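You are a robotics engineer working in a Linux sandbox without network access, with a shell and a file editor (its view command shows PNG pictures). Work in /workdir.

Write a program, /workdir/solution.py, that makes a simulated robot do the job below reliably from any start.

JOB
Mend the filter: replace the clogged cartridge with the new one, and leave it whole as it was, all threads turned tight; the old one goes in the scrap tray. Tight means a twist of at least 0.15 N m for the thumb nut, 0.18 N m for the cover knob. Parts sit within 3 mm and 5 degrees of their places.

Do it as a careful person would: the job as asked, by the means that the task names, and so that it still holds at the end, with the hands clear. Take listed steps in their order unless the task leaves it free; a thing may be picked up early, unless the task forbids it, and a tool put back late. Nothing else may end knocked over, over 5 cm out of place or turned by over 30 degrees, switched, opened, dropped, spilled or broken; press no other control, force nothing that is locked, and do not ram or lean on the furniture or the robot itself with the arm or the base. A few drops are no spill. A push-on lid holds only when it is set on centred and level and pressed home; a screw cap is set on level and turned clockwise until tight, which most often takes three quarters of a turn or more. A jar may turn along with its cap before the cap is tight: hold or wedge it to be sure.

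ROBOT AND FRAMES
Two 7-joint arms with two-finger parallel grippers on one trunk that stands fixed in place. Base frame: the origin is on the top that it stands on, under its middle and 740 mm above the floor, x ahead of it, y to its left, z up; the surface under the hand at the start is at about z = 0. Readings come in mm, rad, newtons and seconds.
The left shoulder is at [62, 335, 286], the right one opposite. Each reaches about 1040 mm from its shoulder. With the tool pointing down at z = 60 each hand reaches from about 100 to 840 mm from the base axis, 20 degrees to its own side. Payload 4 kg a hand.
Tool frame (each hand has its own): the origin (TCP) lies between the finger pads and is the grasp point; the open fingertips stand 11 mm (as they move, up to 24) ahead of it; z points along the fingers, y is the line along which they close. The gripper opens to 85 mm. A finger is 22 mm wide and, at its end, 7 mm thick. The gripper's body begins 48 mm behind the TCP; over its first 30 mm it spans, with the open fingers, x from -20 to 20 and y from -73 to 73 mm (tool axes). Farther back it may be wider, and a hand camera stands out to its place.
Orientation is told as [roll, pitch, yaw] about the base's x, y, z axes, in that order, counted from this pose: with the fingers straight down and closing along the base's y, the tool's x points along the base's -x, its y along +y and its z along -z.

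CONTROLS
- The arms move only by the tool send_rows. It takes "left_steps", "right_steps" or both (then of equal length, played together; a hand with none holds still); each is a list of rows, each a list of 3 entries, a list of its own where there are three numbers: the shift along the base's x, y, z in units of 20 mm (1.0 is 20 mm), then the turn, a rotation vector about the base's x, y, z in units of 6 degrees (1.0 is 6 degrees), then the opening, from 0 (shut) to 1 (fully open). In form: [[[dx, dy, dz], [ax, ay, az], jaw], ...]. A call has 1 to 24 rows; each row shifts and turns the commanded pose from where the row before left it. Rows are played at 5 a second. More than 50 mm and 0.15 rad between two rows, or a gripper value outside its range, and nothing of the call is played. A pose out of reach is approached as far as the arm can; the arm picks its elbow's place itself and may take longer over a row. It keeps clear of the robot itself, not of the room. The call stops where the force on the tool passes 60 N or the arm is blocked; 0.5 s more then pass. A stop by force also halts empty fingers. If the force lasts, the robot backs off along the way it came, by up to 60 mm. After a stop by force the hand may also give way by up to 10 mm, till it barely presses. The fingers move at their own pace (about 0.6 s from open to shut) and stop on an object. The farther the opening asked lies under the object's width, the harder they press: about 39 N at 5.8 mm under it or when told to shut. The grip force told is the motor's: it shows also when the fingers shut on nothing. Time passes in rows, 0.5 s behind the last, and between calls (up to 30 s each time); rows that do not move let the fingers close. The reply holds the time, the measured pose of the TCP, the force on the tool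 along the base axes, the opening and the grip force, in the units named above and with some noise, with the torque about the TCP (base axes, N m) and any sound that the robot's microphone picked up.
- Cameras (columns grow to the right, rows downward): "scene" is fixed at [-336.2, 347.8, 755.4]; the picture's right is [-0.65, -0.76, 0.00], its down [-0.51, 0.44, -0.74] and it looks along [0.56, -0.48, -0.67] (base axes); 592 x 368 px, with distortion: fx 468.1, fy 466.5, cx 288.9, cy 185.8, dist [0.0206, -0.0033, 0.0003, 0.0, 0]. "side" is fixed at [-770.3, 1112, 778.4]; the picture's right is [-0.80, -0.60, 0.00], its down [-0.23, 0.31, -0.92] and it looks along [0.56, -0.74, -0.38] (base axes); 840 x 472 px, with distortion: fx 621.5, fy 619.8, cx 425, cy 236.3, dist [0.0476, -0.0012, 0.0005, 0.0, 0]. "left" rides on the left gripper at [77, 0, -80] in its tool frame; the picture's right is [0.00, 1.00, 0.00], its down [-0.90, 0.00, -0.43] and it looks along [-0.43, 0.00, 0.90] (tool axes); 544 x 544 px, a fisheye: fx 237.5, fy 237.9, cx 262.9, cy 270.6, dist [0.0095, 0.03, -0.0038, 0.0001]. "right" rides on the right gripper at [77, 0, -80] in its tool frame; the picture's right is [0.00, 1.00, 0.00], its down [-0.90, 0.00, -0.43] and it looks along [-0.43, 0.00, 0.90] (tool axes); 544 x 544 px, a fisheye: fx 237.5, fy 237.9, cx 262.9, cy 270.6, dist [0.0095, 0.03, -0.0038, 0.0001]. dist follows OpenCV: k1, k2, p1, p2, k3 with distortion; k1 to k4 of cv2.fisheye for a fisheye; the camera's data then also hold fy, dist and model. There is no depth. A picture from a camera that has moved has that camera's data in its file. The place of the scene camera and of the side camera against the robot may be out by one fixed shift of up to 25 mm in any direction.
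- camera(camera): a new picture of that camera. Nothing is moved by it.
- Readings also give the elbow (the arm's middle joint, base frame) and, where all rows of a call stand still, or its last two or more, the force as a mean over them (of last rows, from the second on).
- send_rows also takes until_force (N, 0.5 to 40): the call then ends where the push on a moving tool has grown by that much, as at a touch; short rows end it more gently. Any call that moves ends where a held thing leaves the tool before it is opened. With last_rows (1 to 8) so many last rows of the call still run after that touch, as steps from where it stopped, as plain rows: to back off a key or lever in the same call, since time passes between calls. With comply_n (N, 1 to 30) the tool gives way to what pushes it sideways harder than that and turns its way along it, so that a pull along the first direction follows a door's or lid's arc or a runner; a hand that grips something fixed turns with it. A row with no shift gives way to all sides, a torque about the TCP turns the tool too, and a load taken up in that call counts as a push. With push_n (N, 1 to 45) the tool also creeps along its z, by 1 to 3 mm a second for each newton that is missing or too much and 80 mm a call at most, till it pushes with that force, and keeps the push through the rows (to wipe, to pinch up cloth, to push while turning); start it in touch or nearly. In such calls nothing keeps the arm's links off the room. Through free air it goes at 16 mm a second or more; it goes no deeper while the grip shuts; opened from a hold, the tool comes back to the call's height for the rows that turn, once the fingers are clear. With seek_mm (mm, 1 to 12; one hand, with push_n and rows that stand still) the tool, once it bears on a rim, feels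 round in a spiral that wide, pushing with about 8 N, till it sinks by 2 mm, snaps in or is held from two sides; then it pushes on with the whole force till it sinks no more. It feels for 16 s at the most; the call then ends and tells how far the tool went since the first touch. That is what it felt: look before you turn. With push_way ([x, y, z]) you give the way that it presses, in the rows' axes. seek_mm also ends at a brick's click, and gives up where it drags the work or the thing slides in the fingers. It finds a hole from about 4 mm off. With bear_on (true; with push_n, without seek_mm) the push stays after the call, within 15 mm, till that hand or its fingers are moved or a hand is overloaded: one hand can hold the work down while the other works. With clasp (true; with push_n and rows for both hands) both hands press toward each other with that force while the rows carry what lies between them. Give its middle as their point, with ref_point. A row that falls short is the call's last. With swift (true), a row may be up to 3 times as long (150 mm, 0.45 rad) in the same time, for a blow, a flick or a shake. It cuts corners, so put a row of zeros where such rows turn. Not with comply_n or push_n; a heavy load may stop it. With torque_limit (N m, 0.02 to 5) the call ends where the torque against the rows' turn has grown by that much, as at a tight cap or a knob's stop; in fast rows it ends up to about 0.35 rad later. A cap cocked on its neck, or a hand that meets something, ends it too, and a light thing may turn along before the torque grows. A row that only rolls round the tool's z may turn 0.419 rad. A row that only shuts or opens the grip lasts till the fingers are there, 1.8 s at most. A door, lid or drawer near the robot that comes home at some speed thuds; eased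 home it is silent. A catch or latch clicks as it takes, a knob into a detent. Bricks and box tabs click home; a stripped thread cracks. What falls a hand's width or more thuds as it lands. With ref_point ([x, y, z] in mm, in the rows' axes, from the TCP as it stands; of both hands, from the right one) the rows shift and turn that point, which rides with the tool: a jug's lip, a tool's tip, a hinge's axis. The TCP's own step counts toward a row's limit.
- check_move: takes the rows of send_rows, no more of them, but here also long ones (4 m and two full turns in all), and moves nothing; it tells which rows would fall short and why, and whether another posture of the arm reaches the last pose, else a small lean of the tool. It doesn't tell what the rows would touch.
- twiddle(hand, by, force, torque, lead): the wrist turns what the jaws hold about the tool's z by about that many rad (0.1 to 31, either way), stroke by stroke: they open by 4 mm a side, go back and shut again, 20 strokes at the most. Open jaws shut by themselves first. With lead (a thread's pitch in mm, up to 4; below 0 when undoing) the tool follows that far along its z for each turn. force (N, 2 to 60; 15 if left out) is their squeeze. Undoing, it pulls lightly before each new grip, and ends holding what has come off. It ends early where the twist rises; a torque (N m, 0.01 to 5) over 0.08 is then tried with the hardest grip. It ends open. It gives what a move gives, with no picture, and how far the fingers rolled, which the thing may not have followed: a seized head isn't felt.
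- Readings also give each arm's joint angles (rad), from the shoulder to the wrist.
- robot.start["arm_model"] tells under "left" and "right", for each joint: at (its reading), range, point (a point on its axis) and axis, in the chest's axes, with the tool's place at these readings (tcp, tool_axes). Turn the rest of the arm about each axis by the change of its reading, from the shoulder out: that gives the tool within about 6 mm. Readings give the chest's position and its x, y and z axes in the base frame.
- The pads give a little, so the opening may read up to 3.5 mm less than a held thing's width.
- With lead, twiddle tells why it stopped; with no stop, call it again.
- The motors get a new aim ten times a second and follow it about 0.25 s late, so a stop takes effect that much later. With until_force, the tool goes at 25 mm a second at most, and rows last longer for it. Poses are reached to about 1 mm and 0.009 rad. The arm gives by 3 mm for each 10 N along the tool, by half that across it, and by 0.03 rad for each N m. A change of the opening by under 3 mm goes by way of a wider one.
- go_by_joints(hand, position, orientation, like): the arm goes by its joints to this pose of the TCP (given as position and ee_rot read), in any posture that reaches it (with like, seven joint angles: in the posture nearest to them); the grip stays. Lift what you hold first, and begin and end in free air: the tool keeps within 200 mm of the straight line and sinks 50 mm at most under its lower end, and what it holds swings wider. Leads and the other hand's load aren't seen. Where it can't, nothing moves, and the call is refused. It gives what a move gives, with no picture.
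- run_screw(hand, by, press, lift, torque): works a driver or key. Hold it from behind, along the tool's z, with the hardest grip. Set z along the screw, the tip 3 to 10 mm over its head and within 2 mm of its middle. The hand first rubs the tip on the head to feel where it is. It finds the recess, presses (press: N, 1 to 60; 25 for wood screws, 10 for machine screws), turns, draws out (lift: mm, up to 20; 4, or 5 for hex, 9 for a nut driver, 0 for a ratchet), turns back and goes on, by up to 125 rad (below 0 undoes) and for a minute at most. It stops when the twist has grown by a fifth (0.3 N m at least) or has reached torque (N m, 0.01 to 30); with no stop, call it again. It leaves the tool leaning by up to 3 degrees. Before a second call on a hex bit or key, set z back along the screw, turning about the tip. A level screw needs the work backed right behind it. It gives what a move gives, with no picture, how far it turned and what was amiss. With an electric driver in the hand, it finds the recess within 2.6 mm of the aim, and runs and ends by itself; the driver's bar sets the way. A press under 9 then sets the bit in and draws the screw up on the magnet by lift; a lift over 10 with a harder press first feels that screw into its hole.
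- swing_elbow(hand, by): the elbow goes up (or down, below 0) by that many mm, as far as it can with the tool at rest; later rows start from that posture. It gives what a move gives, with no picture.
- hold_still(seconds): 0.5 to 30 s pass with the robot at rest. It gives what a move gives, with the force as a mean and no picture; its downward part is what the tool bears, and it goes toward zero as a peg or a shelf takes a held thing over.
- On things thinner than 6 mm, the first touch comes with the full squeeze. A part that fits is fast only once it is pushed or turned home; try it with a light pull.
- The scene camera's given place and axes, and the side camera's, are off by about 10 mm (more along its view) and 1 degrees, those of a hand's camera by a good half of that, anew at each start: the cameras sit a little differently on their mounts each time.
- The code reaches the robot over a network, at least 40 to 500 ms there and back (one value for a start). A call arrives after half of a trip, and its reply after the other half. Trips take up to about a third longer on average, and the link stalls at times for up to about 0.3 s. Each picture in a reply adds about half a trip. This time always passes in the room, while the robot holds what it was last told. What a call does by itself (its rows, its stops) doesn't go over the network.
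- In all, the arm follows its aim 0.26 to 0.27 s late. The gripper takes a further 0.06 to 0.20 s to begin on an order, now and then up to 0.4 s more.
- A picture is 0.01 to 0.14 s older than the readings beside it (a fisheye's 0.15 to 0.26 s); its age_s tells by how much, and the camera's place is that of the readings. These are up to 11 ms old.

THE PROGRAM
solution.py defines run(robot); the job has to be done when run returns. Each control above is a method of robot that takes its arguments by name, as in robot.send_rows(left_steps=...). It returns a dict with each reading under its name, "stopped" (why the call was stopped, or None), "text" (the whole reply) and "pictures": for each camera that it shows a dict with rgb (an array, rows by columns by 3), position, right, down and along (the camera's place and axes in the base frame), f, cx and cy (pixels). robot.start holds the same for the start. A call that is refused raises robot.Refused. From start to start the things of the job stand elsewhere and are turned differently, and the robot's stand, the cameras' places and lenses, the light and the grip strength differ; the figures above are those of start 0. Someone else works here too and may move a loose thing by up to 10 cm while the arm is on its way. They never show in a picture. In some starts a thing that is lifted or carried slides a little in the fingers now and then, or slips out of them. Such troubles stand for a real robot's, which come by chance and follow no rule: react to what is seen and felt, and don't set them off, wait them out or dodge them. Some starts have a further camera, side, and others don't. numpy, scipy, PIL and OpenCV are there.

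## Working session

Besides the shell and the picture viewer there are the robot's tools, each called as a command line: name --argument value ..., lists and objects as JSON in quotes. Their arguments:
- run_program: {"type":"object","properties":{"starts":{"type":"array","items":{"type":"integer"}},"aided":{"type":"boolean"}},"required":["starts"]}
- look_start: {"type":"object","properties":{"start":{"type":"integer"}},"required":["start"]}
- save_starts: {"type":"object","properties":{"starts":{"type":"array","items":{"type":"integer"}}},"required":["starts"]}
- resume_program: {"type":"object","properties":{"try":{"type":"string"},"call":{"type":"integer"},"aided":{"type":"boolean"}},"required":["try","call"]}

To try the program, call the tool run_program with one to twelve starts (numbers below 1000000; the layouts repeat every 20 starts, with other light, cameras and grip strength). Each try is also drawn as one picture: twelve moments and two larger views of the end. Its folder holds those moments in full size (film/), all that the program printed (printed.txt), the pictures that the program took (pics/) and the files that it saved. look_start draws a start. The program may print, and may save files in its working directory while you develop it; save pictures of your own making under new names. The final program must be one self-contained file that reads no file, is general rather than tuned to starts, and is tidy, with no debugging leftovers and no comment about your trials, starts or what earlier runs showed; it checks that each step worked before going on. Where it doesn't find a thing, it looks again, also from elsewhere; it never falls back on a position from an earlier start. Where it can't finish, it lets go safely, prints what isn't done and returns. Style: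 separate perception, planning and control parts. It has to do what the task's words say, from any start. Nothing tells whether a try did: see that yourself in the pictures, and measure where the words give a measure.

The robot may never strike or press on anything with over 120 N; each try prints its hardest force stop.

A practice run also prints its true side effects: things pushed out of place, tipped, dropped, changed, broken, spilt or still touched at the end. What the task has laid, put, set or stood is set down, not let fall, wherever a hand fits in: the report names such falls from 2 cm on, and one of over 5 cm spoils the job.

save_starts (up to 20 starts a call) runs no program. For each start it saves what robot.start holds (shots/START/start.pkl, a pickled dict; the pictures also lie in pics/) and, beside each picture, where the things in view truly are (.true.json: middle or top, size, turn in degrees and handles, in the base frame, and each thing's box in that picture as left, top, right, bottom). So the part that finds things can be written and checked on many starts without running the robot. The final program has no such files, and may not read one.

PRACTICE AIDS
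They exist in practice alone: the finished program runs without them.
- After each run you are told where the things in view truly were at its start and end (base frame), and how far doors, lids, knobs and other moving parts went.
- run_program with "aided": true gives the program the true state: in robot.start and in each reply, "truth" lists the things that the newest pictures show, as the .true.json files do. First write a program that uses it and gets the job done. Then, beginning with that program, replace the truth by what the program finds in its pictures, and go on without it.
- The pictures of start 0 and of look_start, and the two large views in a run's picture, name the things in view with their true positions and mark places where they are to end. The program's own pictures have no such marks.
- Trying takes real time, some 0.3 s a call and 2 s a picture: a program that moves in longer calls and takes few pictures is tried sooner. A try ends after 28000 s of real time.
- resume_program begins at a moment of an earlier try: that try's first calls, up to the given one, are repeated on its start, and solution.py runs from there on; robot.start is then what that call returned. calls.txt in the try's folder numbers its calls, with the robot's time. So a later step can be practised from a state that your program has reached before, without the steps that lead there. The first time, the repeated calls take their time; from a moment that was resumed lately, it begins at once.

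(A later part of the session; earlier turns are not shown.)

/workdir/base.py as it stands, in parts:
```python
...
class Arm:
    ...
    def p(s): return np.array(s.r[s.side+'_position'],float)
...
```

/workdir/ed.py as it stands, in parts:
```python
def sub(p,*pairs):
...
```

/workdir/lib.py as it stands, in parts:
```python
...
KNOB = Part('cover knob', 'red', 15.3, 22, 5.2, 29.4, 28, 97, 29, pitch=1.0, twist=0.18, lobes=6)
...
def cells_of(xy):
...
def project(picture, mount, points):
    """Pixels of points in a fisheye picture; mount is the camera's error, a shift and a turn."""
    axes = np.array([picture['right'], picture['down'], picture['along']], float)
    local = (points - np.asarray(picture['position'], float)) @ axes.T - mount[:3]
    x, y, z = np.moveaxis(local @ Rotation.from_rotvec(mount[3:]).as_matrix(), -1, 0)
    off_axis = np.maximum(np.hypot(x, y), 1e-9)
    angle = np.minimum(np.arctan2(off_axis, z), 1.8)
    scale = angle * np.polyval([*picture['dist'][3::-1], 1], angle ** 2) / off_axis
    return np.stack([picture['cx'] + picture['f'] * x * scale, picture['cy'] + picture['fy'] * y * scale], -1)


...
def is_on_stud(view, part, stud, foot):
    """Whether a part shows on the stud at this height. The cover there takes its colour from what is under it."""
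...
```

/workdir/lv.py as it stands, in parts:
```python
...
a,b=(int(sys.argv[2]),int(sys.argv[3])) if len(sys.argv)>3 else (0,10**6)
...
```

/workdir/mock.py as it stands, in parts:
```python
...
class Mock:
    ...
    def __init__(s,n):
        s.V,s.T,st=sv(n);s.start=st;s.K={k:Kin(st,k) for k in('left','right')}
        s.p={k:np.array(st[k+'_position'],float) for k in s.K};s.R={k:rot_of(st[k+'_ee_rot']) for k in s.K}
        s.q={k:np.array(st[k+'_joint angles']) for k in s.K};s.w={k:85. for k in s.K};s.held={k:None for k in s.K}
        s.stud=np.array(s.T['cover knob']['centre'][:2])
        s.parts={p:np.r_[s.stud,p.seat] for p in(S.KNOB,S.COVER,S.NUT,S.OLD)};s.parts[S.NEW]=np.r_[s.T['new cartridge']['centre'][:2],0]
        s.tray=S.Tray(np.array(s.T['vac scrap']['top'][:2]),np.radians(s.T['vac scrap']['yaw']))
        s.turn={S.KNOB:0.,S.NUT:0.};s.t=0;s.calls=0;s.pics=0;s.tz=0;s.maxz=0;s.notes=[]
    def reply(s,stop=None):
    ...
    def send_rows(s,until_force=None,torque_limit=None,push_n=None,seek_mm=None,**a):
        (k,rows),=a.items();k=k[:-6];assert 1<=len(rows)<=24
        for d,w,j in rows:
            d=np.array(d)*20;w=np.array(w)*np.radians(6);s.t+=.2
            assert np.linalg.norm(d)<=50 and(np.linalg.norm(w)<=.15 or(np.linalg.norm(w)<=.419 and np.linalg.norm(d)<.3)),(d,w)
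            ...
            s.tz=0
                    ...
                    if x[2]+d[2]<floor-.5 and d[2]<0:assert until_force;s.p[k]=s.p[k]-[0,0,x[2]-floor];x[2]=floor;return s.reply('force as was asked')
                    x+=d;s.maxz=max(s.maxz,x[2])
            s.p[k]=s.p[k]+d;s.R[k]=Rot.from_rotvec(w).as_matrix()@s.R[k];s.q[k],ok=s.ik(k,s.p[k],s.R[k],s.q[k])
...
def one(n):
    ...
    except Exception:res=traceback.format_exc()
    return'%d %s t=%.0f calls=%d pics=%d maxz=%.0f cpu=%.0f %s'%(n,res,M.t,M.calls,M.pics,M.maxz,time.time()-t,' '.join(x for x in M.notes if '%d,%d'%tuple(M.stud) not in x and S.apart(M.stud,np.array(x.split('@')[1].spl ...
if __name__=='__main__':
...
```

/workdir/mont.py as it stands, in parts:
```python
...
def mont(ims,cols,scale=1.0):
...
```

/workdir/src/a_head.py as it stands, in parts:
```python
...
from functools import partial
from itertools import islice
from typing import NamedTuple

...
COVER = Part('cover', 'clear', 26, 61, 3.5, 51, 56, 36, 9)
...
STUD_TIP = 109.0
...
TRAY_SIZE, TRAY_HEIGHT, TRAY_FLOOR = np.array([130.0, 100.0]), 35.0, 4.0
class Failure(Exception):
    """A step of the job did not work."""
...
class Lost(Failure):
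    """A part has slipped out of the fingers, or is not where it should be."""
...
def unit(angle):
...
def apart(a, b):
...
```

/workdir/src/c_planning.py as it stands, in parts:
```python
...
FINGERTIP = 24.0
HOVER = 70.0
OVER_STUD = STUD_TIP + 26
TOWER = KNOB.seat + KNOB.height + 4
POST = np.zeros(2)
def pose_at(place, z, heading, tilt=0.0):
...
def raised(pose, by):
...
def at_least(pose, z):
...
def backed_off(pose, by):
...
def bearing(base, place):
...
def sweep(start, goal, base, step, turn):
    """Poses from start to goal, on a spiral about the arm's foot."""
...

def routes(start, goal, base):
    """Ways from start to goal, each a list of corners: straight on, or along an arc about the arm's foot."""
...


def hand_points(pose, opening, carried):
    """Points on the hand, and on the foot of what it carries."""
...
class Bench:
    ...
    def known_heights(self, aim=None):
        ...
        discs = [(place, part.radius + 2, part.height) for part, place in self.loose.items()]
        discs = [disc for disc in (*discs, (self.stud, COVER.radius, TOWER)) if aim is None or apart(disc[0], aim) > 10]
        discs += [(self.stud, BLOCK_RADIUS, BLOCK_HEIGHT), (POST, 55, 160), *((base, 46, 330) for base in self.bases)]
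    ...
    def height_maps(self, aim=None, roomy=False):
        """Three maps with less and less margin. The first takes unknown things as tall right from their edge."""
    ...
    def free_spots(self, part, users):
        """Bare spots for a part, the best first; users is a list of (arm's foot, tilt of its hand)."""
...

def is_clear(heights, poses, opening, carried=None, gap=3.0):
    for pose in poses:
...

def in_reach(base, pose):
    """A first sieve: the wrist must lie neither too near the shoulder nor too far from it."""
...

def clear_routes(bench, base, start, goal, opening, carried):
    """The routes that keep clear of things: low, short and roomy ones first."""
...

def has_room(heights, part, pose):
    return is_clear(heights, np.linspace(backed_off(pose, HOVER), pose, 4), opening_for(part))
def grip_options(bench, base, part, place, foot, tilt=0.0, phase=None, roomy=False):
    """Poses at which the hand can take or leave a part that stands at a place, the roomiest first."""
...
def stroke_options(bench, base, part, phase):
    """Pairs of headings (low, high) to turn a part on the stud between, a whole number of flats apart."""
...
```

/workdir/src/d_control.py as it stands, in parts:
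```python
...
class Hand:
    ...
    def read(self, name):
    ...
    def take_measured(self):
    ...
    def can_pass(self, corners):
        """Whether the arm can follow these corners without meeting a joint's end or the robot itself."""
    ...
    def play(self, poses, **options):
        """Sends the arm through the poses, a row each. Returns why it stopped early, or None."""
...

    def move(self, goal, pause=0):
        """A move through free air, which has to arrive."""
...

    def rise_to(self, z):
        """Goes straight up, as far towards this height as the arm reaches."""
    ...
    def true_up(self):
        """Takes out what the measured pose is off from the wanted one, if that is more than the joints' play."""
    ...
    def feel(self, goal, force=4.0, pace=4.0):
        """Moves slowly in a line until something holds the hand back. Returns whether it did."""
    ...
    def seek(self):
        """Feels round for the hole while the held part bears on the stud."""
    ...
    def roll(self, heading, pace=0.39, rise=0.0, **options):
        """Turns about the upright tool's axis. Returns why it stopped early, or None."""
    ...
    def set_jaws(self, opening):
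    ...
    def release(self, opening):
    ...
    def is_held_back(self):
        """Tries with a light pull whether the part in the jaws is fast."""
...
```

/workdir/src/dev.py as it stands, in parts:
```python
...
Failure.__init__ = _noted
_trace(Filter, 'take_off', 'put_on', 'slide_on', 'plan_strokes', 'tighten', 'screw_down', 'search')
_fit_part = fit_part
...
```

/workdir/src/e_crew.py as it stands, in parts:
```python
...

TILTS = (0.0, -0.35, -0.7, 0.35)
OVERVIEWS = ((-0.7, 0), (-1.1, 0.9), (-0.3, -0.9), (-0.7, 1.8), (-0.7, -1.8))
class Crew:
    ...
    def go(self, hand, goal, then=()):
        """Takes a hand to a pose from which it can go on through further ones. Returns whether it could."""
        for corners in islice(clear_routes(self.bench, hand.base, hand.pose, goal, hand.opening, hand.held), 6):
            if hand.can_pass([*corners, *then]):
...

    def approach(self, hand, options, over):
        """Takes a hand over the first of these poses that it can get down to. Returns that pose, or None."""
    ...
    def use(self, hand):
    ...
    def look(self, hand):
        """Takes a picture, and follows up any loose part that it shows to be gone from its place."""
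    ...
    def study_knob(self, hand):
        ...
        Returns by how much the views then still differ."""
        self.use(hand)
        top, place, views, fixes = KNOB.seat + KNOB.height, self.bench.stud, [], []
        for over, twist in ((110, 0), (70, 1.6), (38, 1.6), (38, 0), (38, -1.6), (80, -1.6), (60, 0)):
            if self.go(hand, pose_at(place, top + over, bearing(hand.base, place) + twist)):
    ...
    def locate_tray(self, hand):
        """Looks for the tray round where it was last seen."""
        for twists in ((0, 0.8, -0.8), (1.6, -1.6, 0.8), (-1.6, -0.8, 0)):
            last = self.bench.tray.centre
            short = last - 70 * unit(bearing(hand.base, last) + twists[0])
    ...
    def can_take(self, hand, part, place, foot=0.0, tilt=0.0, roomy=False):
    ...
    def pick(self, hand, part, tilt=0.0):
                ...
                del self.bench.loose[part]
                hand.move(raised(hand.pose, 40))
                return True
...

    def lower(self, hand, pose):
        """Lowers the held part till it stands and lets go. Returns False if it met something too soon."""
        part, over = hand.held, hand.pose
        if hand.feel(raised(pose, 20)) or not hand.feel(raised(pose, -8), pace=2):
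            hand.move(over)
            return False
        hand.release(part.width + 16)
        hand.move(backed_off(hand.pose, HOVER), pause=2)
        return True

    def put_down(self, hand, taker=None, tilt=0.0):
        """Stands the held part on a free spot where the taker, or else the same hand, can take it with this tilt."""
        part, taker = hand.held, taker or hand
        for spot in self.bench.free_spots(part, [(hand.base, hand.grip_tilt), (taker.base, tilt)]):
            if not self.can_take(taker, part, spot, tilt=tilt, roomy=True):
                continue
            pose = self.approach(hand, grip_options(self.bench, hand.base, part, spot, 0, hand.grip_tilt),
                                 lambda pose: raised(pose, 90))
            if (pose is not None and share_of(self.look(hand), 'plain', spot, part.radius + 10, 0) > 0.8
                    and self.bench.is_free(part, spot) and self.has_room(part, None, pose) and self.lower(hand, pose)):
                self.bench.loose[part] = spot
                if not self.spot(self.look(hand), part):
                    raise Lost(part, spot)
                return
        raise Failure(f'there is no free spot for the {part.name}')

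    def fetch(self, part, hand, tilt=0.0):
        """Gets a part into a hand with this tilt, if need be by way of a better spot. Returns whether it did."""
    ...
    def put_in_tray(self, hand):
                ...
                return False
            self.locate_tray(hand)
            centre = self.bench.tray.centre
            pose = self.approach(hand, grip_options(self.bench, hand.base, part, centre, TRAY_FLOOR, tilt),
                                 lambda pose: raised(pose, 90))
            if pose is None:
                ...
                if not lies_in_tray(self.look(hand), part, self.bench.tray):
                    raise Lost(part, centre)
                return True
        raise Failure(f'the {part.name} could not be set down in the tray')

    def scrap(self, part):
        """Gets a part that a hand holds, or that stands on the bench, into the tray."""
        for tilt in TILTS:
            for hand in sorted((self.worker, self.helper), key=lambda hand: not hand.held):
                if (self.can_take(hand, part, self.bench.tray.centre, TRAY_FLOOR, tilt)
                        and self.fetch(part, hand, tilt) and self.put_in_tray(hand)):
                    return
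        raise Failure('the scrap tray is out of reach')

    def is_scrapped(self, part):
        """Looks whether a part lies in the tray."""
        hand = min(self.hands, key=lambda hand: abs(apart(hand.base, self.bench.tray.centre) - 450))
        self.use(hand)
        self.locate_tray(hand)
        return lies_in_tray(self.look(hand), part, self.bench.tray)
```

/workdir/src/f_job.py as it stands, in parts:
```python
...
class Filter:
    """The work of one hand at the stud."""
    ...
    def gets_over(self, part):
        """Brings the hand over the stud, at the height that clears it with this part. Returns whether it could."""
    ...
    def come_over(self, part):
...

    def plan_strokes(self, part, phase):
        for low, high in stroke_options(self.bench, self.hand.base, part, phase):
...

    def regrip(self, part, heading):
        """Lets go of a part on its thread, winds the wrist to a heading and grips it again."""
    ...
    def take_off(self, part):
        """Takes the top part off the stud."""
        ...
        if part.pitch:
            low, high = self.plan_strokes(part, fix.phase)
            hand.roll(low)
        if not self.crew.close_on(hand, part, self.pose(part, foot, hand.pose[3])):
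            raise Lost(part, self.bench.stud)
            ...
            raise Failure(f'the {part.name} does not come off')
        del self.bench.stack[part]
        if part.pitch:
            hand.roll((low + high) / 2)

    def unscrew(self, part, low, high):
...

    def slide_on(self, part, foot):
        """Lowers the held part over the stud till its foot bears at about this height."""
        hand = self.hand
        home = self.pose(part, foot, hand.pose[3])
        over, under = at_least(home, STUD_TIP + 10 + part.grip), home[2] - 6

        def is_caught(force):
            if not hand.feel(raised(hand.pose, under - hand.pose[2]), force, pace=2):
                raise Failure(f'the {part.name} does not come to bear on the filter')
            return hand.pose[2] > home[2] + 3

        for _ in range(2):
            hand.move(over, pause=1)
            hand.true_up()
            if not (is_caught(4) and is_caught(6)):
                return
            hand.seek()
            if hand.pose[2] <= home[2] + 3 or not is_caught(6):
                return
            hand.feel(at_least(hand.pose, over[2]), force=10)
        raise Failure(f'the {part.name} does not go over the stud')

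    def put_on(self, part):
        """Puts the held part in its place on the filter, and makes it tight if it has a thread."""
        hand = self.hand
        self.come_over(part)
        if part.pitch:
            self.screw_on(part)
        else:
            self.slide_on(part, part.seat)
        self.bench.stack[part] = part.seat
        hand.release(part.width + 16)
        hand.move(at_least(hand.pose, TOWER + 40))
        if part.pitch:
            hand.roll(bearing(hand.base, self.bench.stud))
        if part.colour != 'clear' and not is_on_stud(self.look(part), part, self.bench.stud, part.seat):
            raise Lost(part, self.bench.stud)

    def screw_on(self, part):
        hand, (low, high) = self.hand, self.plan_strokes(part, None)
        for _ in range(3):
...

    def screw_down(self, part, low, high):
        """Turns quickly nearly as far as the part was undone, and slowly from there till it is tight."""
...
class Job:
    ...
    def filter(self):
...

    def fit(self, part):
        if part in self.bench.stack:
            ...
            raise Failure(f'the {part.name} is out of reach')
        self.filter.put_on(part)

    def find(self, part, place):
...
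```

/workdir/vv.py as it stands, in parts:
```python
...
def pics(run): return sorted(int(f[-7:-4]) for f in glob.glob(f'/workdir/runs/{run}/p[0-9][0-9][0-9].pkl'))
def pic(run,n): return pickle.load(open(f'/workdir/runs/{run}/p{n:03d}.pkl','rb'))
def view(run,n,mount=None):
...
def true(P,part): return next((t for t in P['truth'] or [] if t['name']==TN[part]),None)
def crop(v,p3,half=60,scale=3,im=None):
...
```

```bash
cd /workdir && python3 - <<'E'
from vv import *
run='021_start58'
print(pics(run))
ims=[]
for n in pics(run):
    P=pic(run,n);t=true(P,KNOB)
    if t and t['tilt']>5 and np.linalg.norm(np.array(t['centre'])-P['position'])<330:
        v=view(run,n);im=crop(v,t['centre'],35,6);cv2.putText(im,str(n),(4,20),0,0.7,(0,255,255),2);ims.append(im)
print(t,len(ims))
cv2.imwrite('v/a.png',mont(ims[:12],4))
E
python3 lv.py 021_start58 146 172 a | grep -E "fit|^#" | cut -c1-150; python3 lv.py 021_start58 420 432 a | cut -c1-150
```

```text
[6, 8, 15, 18, 21, 24, 27, 30, 33, 41, 44, 47, 50, 53, 56, 59, 62, 133, 138, 143, 147, 150, 153, 159, 162, 165, 172, 177, 187, 193, 196, 266, 271, 281, 289, 292, 297, 306, 309, 325, 329, 332, 407, 410, 414]
{'name': 'cover knob', 'centre': [386.0, -28.0, 14.0], 'size': [29.0, 34.0, 22.0], 'yaw': 28.0, 'tilt': 55, 'foot_top_z': [-5.0, 32.0]} 15
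fit KNOB foot 0.0 at 386.5,-30.7 d 6.5,1.3 ph 7 e 0.66 c 0.92  err 0.5,-2.7 tf -5
# search -> True
# find -> True
# take_off cover
421 t729 L move<go 4 p 267.3,-177.2,209.3 y1.962 F -1.3,0.4,0.1 Tz -0.02 w 51.9
422 t730 L move<go 5 p 189.0,-69.9,208.9 y1.885 F -0.2,0.1,-2.1 Tz 0.01 w 51.9
423 t732 L move<go 3 p 189.9,-71.4,189.7 y1.885 F 0.0,0.0,-0.7 Tz -0.01 w 51.9
# slide_on cover 36
424 t732 L move<slide_on 2 p 189.8,-71.3,174.7 y1.885 F 0.3,-0.6,-1.1 Tz 0.0 w 51.9
425 t738 L feel<is_caught 24 uf=4 p 189.3,-69.8,129.7 y1.885 F -0.2,-0.3,-0.1 Tz 0.01 w 51.9
426 t743 L feel<is_caught 22 uf=4 p 189.8,-70.9,92.0 y1.885 F 0.3,-1.0,0.8 Tz 0.04 w 51.9 STOP22 force on
427 t744 L set_jaws<release 1 p 189.3,-70.1,92.1 y1.885 F 0.2,-0.4,0.1 Tz -0.01 w 67.1
428 t745 L move<put_on 2 p 190.1,-69.5,163.7 y1.885 F -0.5,0.4,-0.4 Tz 0.01 w 67.1
# fetch KNOB left
# pick left KNOB 0.0
# pick -> False
# pick right KNOB 0.0
# pick -> False
# pick left KNOB -0.35
# pick -> False
# pick right KNOB -0.35
# pick -> False
# pick left KNOB -0.7
# pick -> False
# pick right KNOB -0.7
# pick -> False
# pick left KNOB 0.35
# pick -> False
# pick right KNOB 0.35
# pick -> False
# fetch -> False
# !!! TROUBLE the KNOB is out of reach
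# recover
429 t746 L set_jaws<release 1 p 190.0,-69.3,163.0 y1.885 F -0.0,0.0,0.2 Tz 0.0 w 83.2
430 t749 L feel<back_off 8 uf=10 p 189.5,-69.8,190.4 y1.885 F -0.5,-1.1,-0.5 Tz 0.01 w 83.2
# fetch KNOB left
# pick left KNOB 0.0
# pick -> False
# pick right KNOB 0.0
# pick -> False
# pick left KNOB -0.35
# pick -> False
# pick right KNOB -0.35
# pick -> False
# pick left KNOB -0.7
# pick -> False
# pick right KNOB -0.7
# pick -> False
# pick left KNOB 0.35
# pick -> False
# pick right KNOB 0.35
# pick -> False
# fetch -> False
# !!! TROUBLE the KNOB is out of reach
# recover
431 t750 L set_jaws<release 1 p 189.4,-69.7,190.0 y1.885 F -0.3,-0.1,0.1 Tz -0.02 w 83.2
432 t751 L feel<back_off 2 uf=10 p 190.2,-69.6,190.9 y1.885 F 0.9,0.4,-0.4 Tz 0.0 w 83.2
# fetch KNOB left
# pick left KNOB 0.0
# pick -> False
# pick right KNOB 0.0
# pick -> False
# pick left KNOB -0.35
# pick -> False
# pick right KNOB -0.35
# pick -> False
# pick left KNOB -0.7
# pick -> False
# pick right KNOB -0.7
# pick -> False
# pick left KNOB 0.35
# pick -> False
# pick right KNOB 0.35
# pick -> False
# fetch -> False
# !!! TROUBLE the KNOB is out of reach
# recover
```

View /workdir/v/a.png

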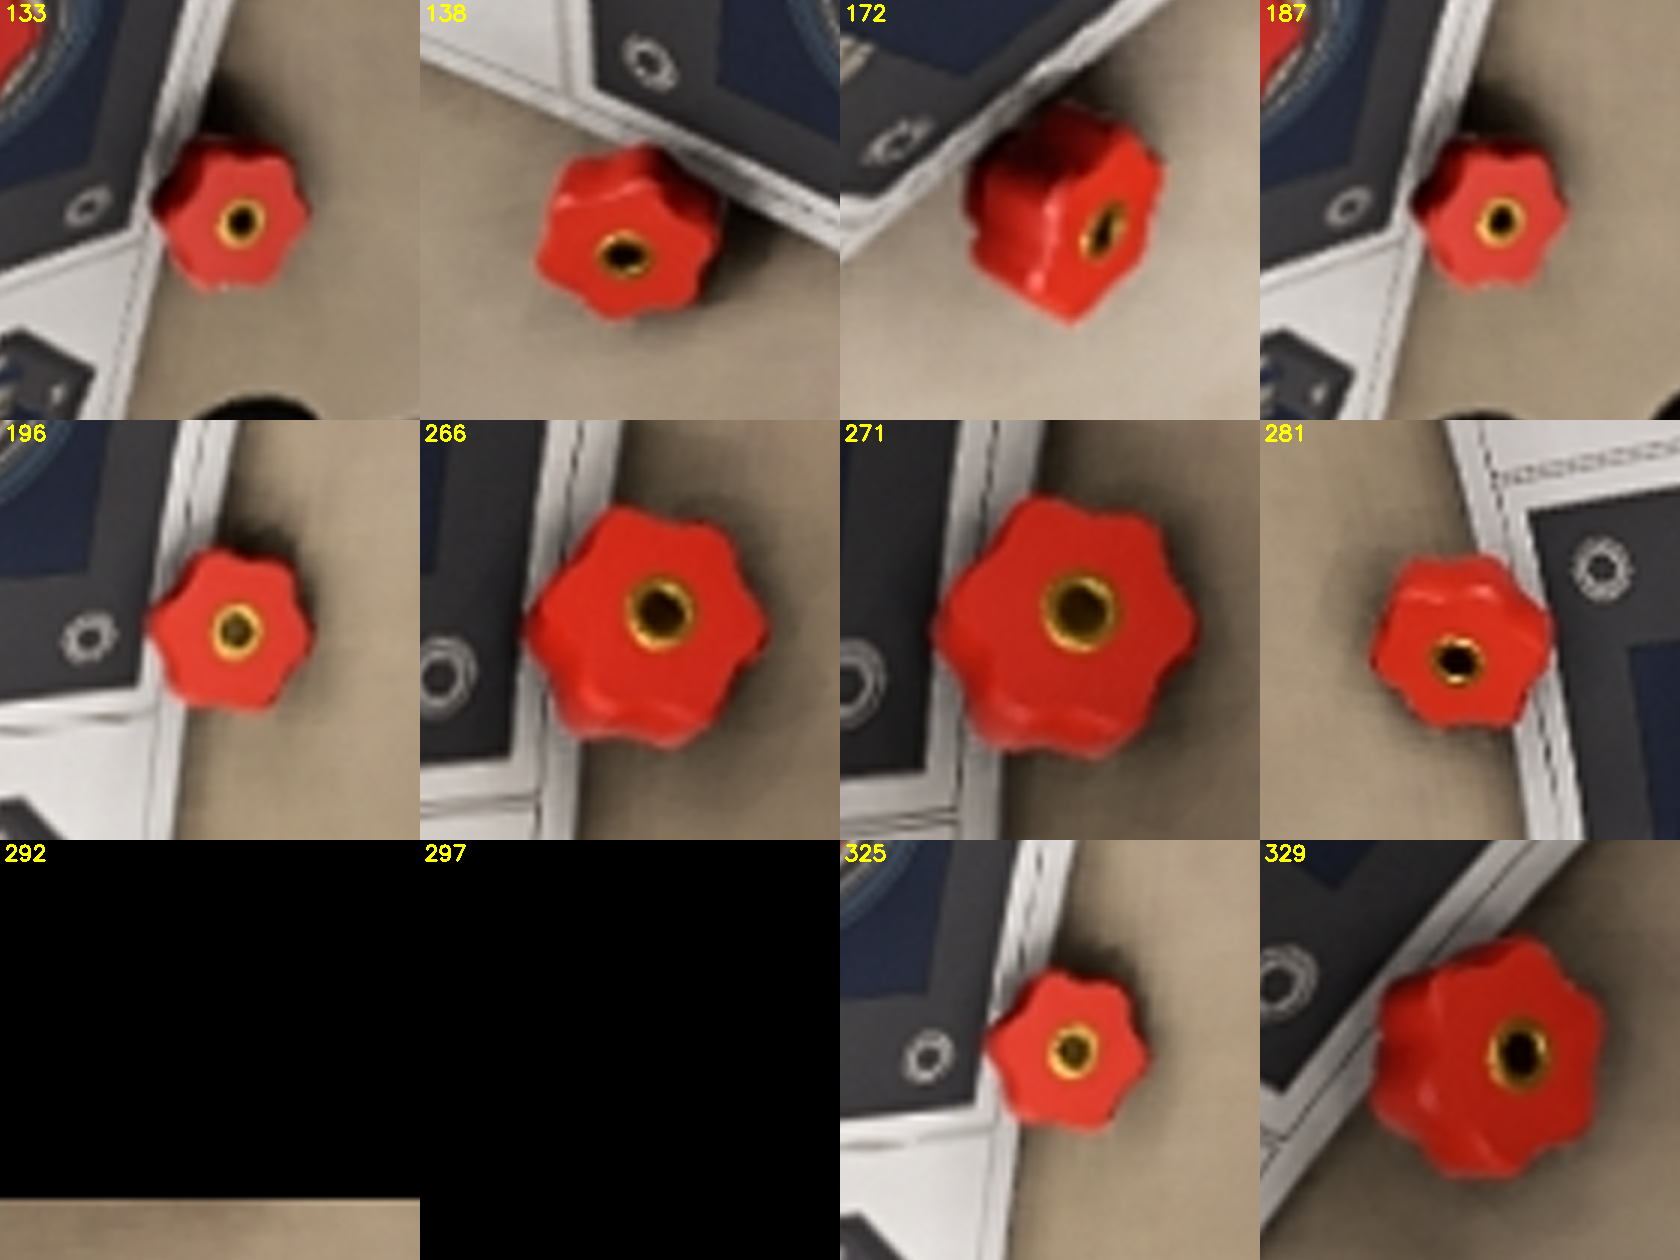

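```bash
cd /workdir
cp -r src src_v2; python3 - <<'E'
from ed import sub
sub('c_planning.py',
("OVER_STUD = STUD_TIP + 26\n","GAP = 14.0\nOVER_STUD = STUD_TIP + GAP + 2\n"),
(("def routes(start","def hand_points("),'''def paced(poses, step, turn):
    """Poses along a path, after its first, that lie at most a step and a turn apart."""
    changes = np.diff(poses, axis=0)
    rows = np.maximum(np.linalg.norm(changes[:, :3], axis=1) / step, np.linalg.norm(changes[:, 3:], axis=1) / turn)
    rows = np.r_[0, np.cumsum(rows + 1e-9)]
    wanted = np.linspace(0, rows[-1], int(np.ceil(rows[-1])) + 1)[1:]
    return np.stack([np.interp(wanted, rows, column) for column in np.transpose(poses)], -1)


def tracks(start, goal, base):
    """Ways from start to goal, flat on the bench and in small steps: straight on, or by an arc about the arm's foot."""
    ends = [raised(end, -end[2]) for end in (start, goal)]
    arcs = [[np.r_[base + radius * unit(bearing(base, end)), end[2:]] for end in ends] for radius in (250, 320, 400, 480)]
    for arc in ([], *arcs):
        corners = [ends[0], *arc, ends[1]]
        yield np.concatenate([corners[:1], *(sweep(a, b, base, 10, 0.07) for a, b in zip(corners, corners[1:]))])


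'''),
("discs = [disc for disc in (*discs, (self.stud, COVER.radius, TOWER)) if aim is None or apart(disc[0], aim) > 10]",
 "discs.append((self.stud, COVER.radius, TOWER if KNOB in self.stack else STUD_TIP))\n        discs = [disc for disc in discs if aim is None or apart(disc[0], aim) > 10]"),
(("def is_clear(","def in_reach("),'''def is_clear(heights, poses, opening):
    for pose in poses:
        points = hand_points(pose, opening)
        below = heights[cells_of(points)]
        if np.any(points[:, 2] < np.where(below > 0, below + 3, -1)):
            return False
    return True


'''),
("def hand_points(pose, opening, carried):","def hand_points(pose, opening, carried=None):"),
(("def clear_routes(","def has_room("),'''def skimming(needed, start, goal):
    """Heights along a track that keep over the needed ones and slope down no steeper than the arm follows."""
    needed = ndimage.maximum_filter1d(needed, 3)
    needed[[0, -1]] = np.maximum(needed[[0, -1]], [start, goal])
    steps = np.arange(len(needed))
    return (needed - 20 * np.abs(steps[:, None] - steps)).max(1)


def clear_routes(bench, base, start, goal, opening, carried):
    """Paths from over the start to over the goal that keep clear of things; low, short and roomy ones first.
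    What is carried low comes to little harm if it slips."""
    maps, ranked = bench.height_maps(), []
    least, gap = min(start[2], goal[2]), GAP if carried else GAP + 8
    for track in tracks(start, goal, base):
        points = np.array([hand_points(pose, opening, carried) for pose in track])
        needs = [(heights[cells_of(points)] + gap - points[..., 2]).max(1) for heights in maps]
        costs = [np.maximum(need, least).max() + penalty for need, penalty in zip(needs, (0, 70, 200))]
        needed, length = needs[np.argmin(costs)], apart(track[1:], track[:-1]).sum()
        for floor in [least] + [z for z in (165, 230, 320) if z > least + 30]:
            path = track.copy()
            path[:, 2] = skimming(np.maximum(needed, floor), start[2], goal[2])
            ranked.append((min(costs) + 0.3 * length + path[:, 2].mean(), path))
    return [path for _, path in sorted(ranked, key=lambda entry: entry[0])]


'''))
sub('d_control.py',
(("    def move(self","    def rise_to("),'''    def move(self, goal, by_way_of=None, pause=0):
        """A move through free air, which has to arrive."""
        for way in (by_way_of, None):
            path = [self.pose, *(sweep(self.pose, goal, self.base, 20, 0.1) if way is None else way)]
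            stopped = self.play([*paced(path, 30 if self.held else 45, 0.14), *[goal] * pause])
            if stopped:
                break
            if np.linalg.norm(self.read('position') - goal[:3]) < 8:
                return
            self.take_measured()
        raise Failure(f'the {self.side} hand did not get where it was sent ({stopped})')

'''))
sub('e_crew.py',
(("        for corners in islice(clear_routes","    def approach("),'''        for path in clear_routes(self.bench, hand.base, hand.pose, goal, hand.opening, hand.held)[:8]:
            corners = path[np.unique(np.linspace(0, len(path) - 1, 6).round().astype(int))]
            if hand.can_pass([*corners, goal, *then]):
                if path[0, 2] > hand.pose[2] + 2:
                    hand.move(path[0])
                if path[-1, 2] > goal[2] + 2:
                    hand.move(path[-1], by_way_of=path)
                    hand.move(goal, pause=2)
                else:
                    hand.move(goal, by_way_of=[*path, goal], pause=2)
                return True
        return False

'''),
("hand.move(raised(hand.pose, 40))","hand.move(raised(hand.pose, GAP + 6))"),
(("    def lower(self","    def fetch("),'''    def lower(self, hand, pose):
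        """Lowers the held part till it stands and lets go. Returns False if it met something too soon."""
        part, over = hand.held, hand.pose
        too_soon = over[2] > pose[2] + 25 and hand.feel(raised(pose, 20))
        if too_soon or not hand.feel(raised(pose, -SLIDE), pace=2) or hand.pose[2] > pose[2] + SLIDE:
            hand.move(over)
            return False
        hand.release(part.width + 16)
        hand.move(backed_off(hand.pose, HOVER), pause=2)
        return True

    def put_down(self, hand, taker=None, tilt=0.0):
        """Stands the held part on a free spot where the taker, or else the same hand, can take it with this tilt."""
        part, taker = hand.held, taker or hand
        for spot in self.bench.free_spots(part, [(hand.base, hand.grip_tilt), (taker.base, tilt)]):
            if not self.can_take(taker, part, spot, tilt=tilt, roomy=True):
                continue
            pose = self.approach(hand, grip_options(self.bench, hand.base, part, spot, 0, hand.grip_tilt),
                                 lambda pose: raised(pose, GAP + 6))
            if pose is not None and self.lower(hand, pose):
                self.bench.loose[part] = spot
                if not self.spot(self.look(hand), part):
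                    raise Lost(part, spot)
                return
        raise Failure(f'there is no free spot for the {part.name}')

'''),
('''            self.locate_tray(hand)
            centre = self.bench.tray.centre
''','''            centre = self.bench.tray.centre
'''),
('''TRAY_FLOOR, tilt),
                                 lambda pose: raised(pose, 90))''','''TRAY_FLOOR, tilt),
                                 lambda pose: raised(pose, TRAY_HEIGHT + GAP))'''),
('''                    raise Lost(part, centre)
                return True
''','''                    raise Lost(part, centre)
                return True
            self.locate_tray(hand)
'''),
('''        """Looks for the tray round where it was last seen."""
''','''        """Looks for the tray round where it was last seen."""
        self.use(hand)
'''),
('''        self.use(hand)
        self.locate_tray(hand)
        return lies''','''        self.locate_tray(hand)
        return lies'''),
("TILTS = (","SLIDE = 12.0        # how far a part may have slid in the fingers\nTILTS = ("),
)
sub('a_head.py',("from itertools import islice\n",""))
sub('f_job.py',
('''        del self.bench.stack[part]
        if part.pitch:
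            hand.roll((low + high) / 2)
''','''        del self.bench.stack[part]
'''),
(("    def plan_strokes(","    def regrip("),'''    def plan_strokes(self, part, phase, screwing_on):
        """Picks the headings (low, high) to turn between, and brings the hand over the stud at the first one."""
        self.crew.use(self.hand)
        for strokes in stroke_options(self.bench, self.hand.base, part, phase):
            first, last = strokes[::-1] if screwing_on else strokes
            then = [self.pose(part, part.seat, first), self.pose(part, part.seat, last), self.pose(part, OVER_STUD, last)]
            if self.crew.go(self.hand, self.pose(part, OVER_STUD, first), then):
                return strokes
        raise Failure(f'the wrist has no room to turn the {part.name}')

'''),
('''            low, high = self.plan_strokes(part, fix.phase)
            hand.roll(low)
''','''            low, high = self.plan_strokes(part, fix.phase, screwing_on=False)
'''),
(("    def slide_on(","    def screw_down("),'''    def slide_on(self, part, foot):
        """Lowers the held part over the stud till its foot bears at about this height."""
        hand = self.hand
        home = self.pose(part, foot, hand.pose[3])
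        over = self.pose(part, OVER_STUD, hand.pose[3])

        def bears_over(force):
            if not hand.feel(raised(hand.pose, home[2] - SLIDE - hand.pose[2]), force, pace=2):
                raise Failure(f'the {part.name} does not come to bear on the filter')
            return hand.pose[2] - home[2]

        for _ in range(2):
            hand.true_up()
            if bears_over(4) < 3 or bears_over(6) < 3:
                return
            hand.seek()
            if hand.pose[2] < home[2] + 3 or bears_over(6) < 0.8 * SLIDE:
                return
            hand.feel(at_least(hand.pose, over[2]), force=10)
            hand.move(over, pause=2)
        raise Failure(f'the {part.name} does not go over the stud')

    def feel_foot(self, part):
        """The height of the top part's foot, by a touch of the fingertips on either side of the stud."""
        hand = self.hand
        seated = pose_at(self.bench.stud, part.seat + part.height + FINGERTIP, hand.pose[3])
        hand.move(raised(seated, 24))
        hand.set_jaws(20)
        hand.feel(raised(seated, -5), pace=2)
        foot = part.seat + hand.pose[2] - seated[2]
        hand.move(raised(seated, 24))
        return foot

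    def set_on(self, part):
        """Puts a held part that has no thread on its seat."""
        self.come_over(part)
        self.slide_on(part, part.seat)
        self.bench.stack[part] = part.seat
        self.hand.release(part.width + 16)
        foot = self.feel_foot(part)
        if abs(foot - part.seat) > 3:
            self.bench.stack[part] = max(foot, part.seat)
            raise Failure(f'the {part.name} does not sit in its place')

    def screw_on(self, part):
        """Screws the held part on till it is tight."""
        hand, (low, high) = self.hand, self.plan_strokes(part, None, screwing_on=True)
        for _ in range(3):
            self.slide_on(part, self.bench.thread_top[part] + 0.3 * part.pitch)
            hand.roll(low, push_n=4)
            if hand.is_held_back():
                break
            hand.feel(at_least(hand.pose, OVER_STUD + part.grip), force=10)
            hand.move(self.pose(part, OVER_STUD, high), pause=2)
        else:
            raise Failure(f'the thread of the {part.name} does not catch')
        self.screw_down(part, low, high)
        self.bench.stack[part] = part.seat
        hand.release(part.width + 16)
        hand.move(at_least(hand.pose, TOWER + 40))
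        if not is_on_stud(self.look(part), part, self.bench.stud, part.seat):
            raise Lost(part, self.bench.stud)

'''),
("        self.filter.put_on(part)\n","        (self.filter.screw_on if part.pitch else self.filter.set_on)(part)\n"),
(('''    def scrap(self''','    def fit(self'),'''    def scrap(self, part):
        """The helper takes the part off the stud itself if only that hand reaches the tray upright."""
        crew, tray = self.crew, self.bench.tray.centre
        if part in self.bench.stack:
            suits_helper = (crew.can_take(crew.helper, part, tray, TRAY_FLOOR)
                            and not crew.can_take(crew.worker, part, tray, TRAY_FLOOR))
            hand = crew.helper if suits_helper else crew.worker
            crew.locate_tray(hand)
            work = Filter(crew, hand)
            (work if work.gets_over(part) else self.filter).take_off(part)
        if part in self.bench.loose or any(hand.held for hand in crew.hands):
            crew.scrap(part)

'''))
sub('dev.py',("'put_on',","'set_on', 'screw_on', 'feel_foot',"))
s=open('mock.py').read()
s=s.replace("            s.tz=0\n            if h:","            s.tz=0\n            if not h and until_force and j*85<21 and d[2]<0:\n                top=max(x[2]+p.height for p,x in s.parts.items() if S.apart(x,s.stud)<3)+24\n                if s.p[k][2]+d[2]<top:s.p[k]=np.r_[s.p[k][:2],top];return s.reply('force as was asked')\n            if h:")
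s=s.replace("x+=d;s.maxz=max(s.maxz,x[2])","x+=d;s.maxz=max(s.maxz,x[2]);s.high+=.2*(x[2]>60 and not on)").replace("s.maxz=0;","s.maxz=0;s.high=0;").replace("maxz=%.0f cpu","maxz=%.0f high=%.0f cpu").replace("M.maxz,time","M.maxz,M.high,time")
open('mock.py','w').write(s)
E
python3 st2.py 021 | sed -E 's/[0-9.]+:[CN] (MOVED (1[2-9]|2[0-9])[0-9]|slid \[ *-?[0-9]+\. +-?[0-9]+\. +5[0-9]\.\])[^;]*;?//g' | cut -c1-330; python3 build.py dev; OMP_NUM_THREADS=1 timeout 570 python3 mock.py $(seq 20 39) | cut -c1-200
```

```text
021_start47 131:K slid [6. 0. 2.];    225:N slid [11. -2.  1.]; 228..230:N MOVED 10 (hand 88 off); 290:W slid [ 1.  6. -0.]
021_start48    229:N slid [3. 3. 0.]; 289:W slid [-2.  6.  0.]; 405..410:N MOVED 11 (hand 81 off)
021_start49 131:K slid [3. 4. 1.];    228:N slid [ 2.  3. -1.]; 266:O TILT20; 266:O slid [ 3. -5.  0.]; 269:O slid [ 8. -7.  0.]; 272..274:O MOVED 10 (hand 87 off); 453..459:K MOVED 66 (hand 130 off)
021_start50 132:K slid [-9. -2.  1.]; 135..137:K MOVED 9 (hand 87 off);    232:N slid [-6. -3.  2.]; 486..491:K MOVED 8 (hand 58 off)
021_start51 133:K slid [-6.  5.  0.];   
021_start52    228:N slid [-2. -2. -3.]; 277:W slid [-1.  1. -7.]; 428:C slid [ 1. -1.  5.]
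021_start53 137:K slid [-3. -3.  1.];    228:N slid [-2. -4. -0.]
021_start54 132:K slid [-3. -2.  1.];    229:N slid [-3. -2.  2.]
021_start55 131:K slid [-5. -6. -2.];    222:N slid [-8. -4.  1.]; 225..227:N MOVED 8 (hand 90 off); 300:W slid [ 0.  1. -4.]
021_start56 131:K slid [-3. -4.  2.];    228:N slid [-0. -5.  1.]; 468..473:K MOVED 11 (hand 57 off)
021_start57    237:N slid [ 4.  2. -1.]
021_start58 133:K TILT55; 129..133:K MOVED 190 (hand 10 off); 138:K TILT55; 143:K TILT55; 147:K TILT55; 150:K TILT55; 153:K TILT55; 159:K TILT55; 162:K TILT55; 165:K TILT55; 172:K TILT55; 177:K TILT55;   187:K TILT55;  193:K TILT55; 196:K TILT55; 266:N slid [-2. -8.  0.]; 266:K TILT55; 271:K TILT55; 281:K TILT55; 289:K TILT55; 2
20 ok [] t=827 calls=433 pics=36 maxz=125 high=9 cpu=25 l:cover k@320,-72 l:cover@248,-188 l:thumb n@248,48 r:clogged@134,161
21 ok [] t=819 calls=430 pics=36 maxz=125 high=8 cpu=24 r:cover k@188,168 r:cover@184,84 r:thumb n@108,140 l:clogged@373,387
22 ok [] t=852 calls=440 pics=39 maxz=210 high=12 cpu=35 r:cover k@112,128 r:cover@368,140 r:thumb n@240,0 r:clogged@160,28 r:clogged@280,386
23 ok [] t=827 calls=427 pics=36 maxz=125 high=7 cpu=27 l:cover k@264,-92 l:cover@352,-152 l:thumb n@176,-120 l:clogged@137,-2
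24 ok [] t=815 calls=427 pics=36 maxz=125 high=9 cpu=27 r:cover k@196,156 r:cover@204,68 r:thumb n@124,108 l:clogged@391,473
25 ok [] t=812 calls=425 pics=36 maxz=125 high=10 cpu=26 l:cover k@188,60 l:cover@320,-72 l:thumb n@200,-200 l:clogged@261,150
26 ok [] t=825 calls=426 pics=36 maxz=125 high=10 cpu=26 r:cover k@188,168 r:cover@136,100 r:thumb n@188,252 l:clogged@509,373
27 ok [] t=856 calls=440 pics=39 maxz=217 high=16 cpu=28 r:cover k@224,40 r:cover@344,112 r:thumb n@100,132 r:clogged@362,274 r:new car@153,67
28 ok [] t=852 calls=447 pics=39 maxz=174 high=14 cpu=29 r:cover k@320,28 r:cover@248,-88 r:thumb n@152,156 r:clogged@251,268 l:new car@269,139
29 ok [] t=844 calls=444 pics=39 maxz=125 high=10 cpu=29 r:cover k@160,0 r:cover@232,44 r:thumb n@220,232 r:clogged@210,371 l:new car@236,-44
30 ok [] t=810 calls=424 pics=36 maxz=125 high=12 cpu=24 r:cover k@188,-48 r:cover@280,-11 r:thumb n@268,192 r:clogged@192,317
31 ok [] t=832 calls=430 pics=36 maxz=186 high=10 cpu=27 r:cover k@312,112 r:cover@152,164 r:thumb n@256,44 l:clogged@444,461
32 ok [] t=803 calls=422 pics=36 maxz=125 high=7 cpu=26 l:cover k@320,-156 l:cover@248,-52 l:thumb n@152,-52 l:clogged@188,78
33 ok [] t=818 calls=430 pics=36 maxz=125 high=10 cpu=25 r:cover k@204,148 r:cover@116,148 r:thumb n@156,72 l:clogged@336,453
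34 ok [] t=856 calls=447 pics=39 maxz=125 high=11 cpu=25 r:cover k@216,-48 r:cover@128,148 r:thumb n@204,204 r:clogged@296,310 l:new car@304,192
35 ok [] t=855 calls=443 pics=39 maxz=189 high=18 cpu=27 r:cover k@296,112 r:cover@196,156 r:thumb n@372,156 l:clogged@379,433 r:new car@219,71
36 ok [] t=825 calls=428 pics=36 maxz=189 high=13 cpu=24 l:cover k@184,-88 l:cover@128,-152 l:thumb n@268,-72 l:clogged@151,50
37 ok [] t=820 calls=430 pics=36 maxz=125 high=10 cpu=24 r:cover k@192,160 r:cover@140,92 r:thumb n@108,172 l:clogged@412,478
38 ok [] t=823 calls=430 pics=36 maxz=125 high=13 cpu=24 l:cover k@268,-176 l:cover@268,36 l:thumb n@80,-140 r:clogged@197,160
39 ok [] t=812 calls=427 pics=36 maxz=125 high=7 cpu=24 r:cover k@188,168 r:cover@160,88 r:thumb n@96,144 l:clogged@418,328
```

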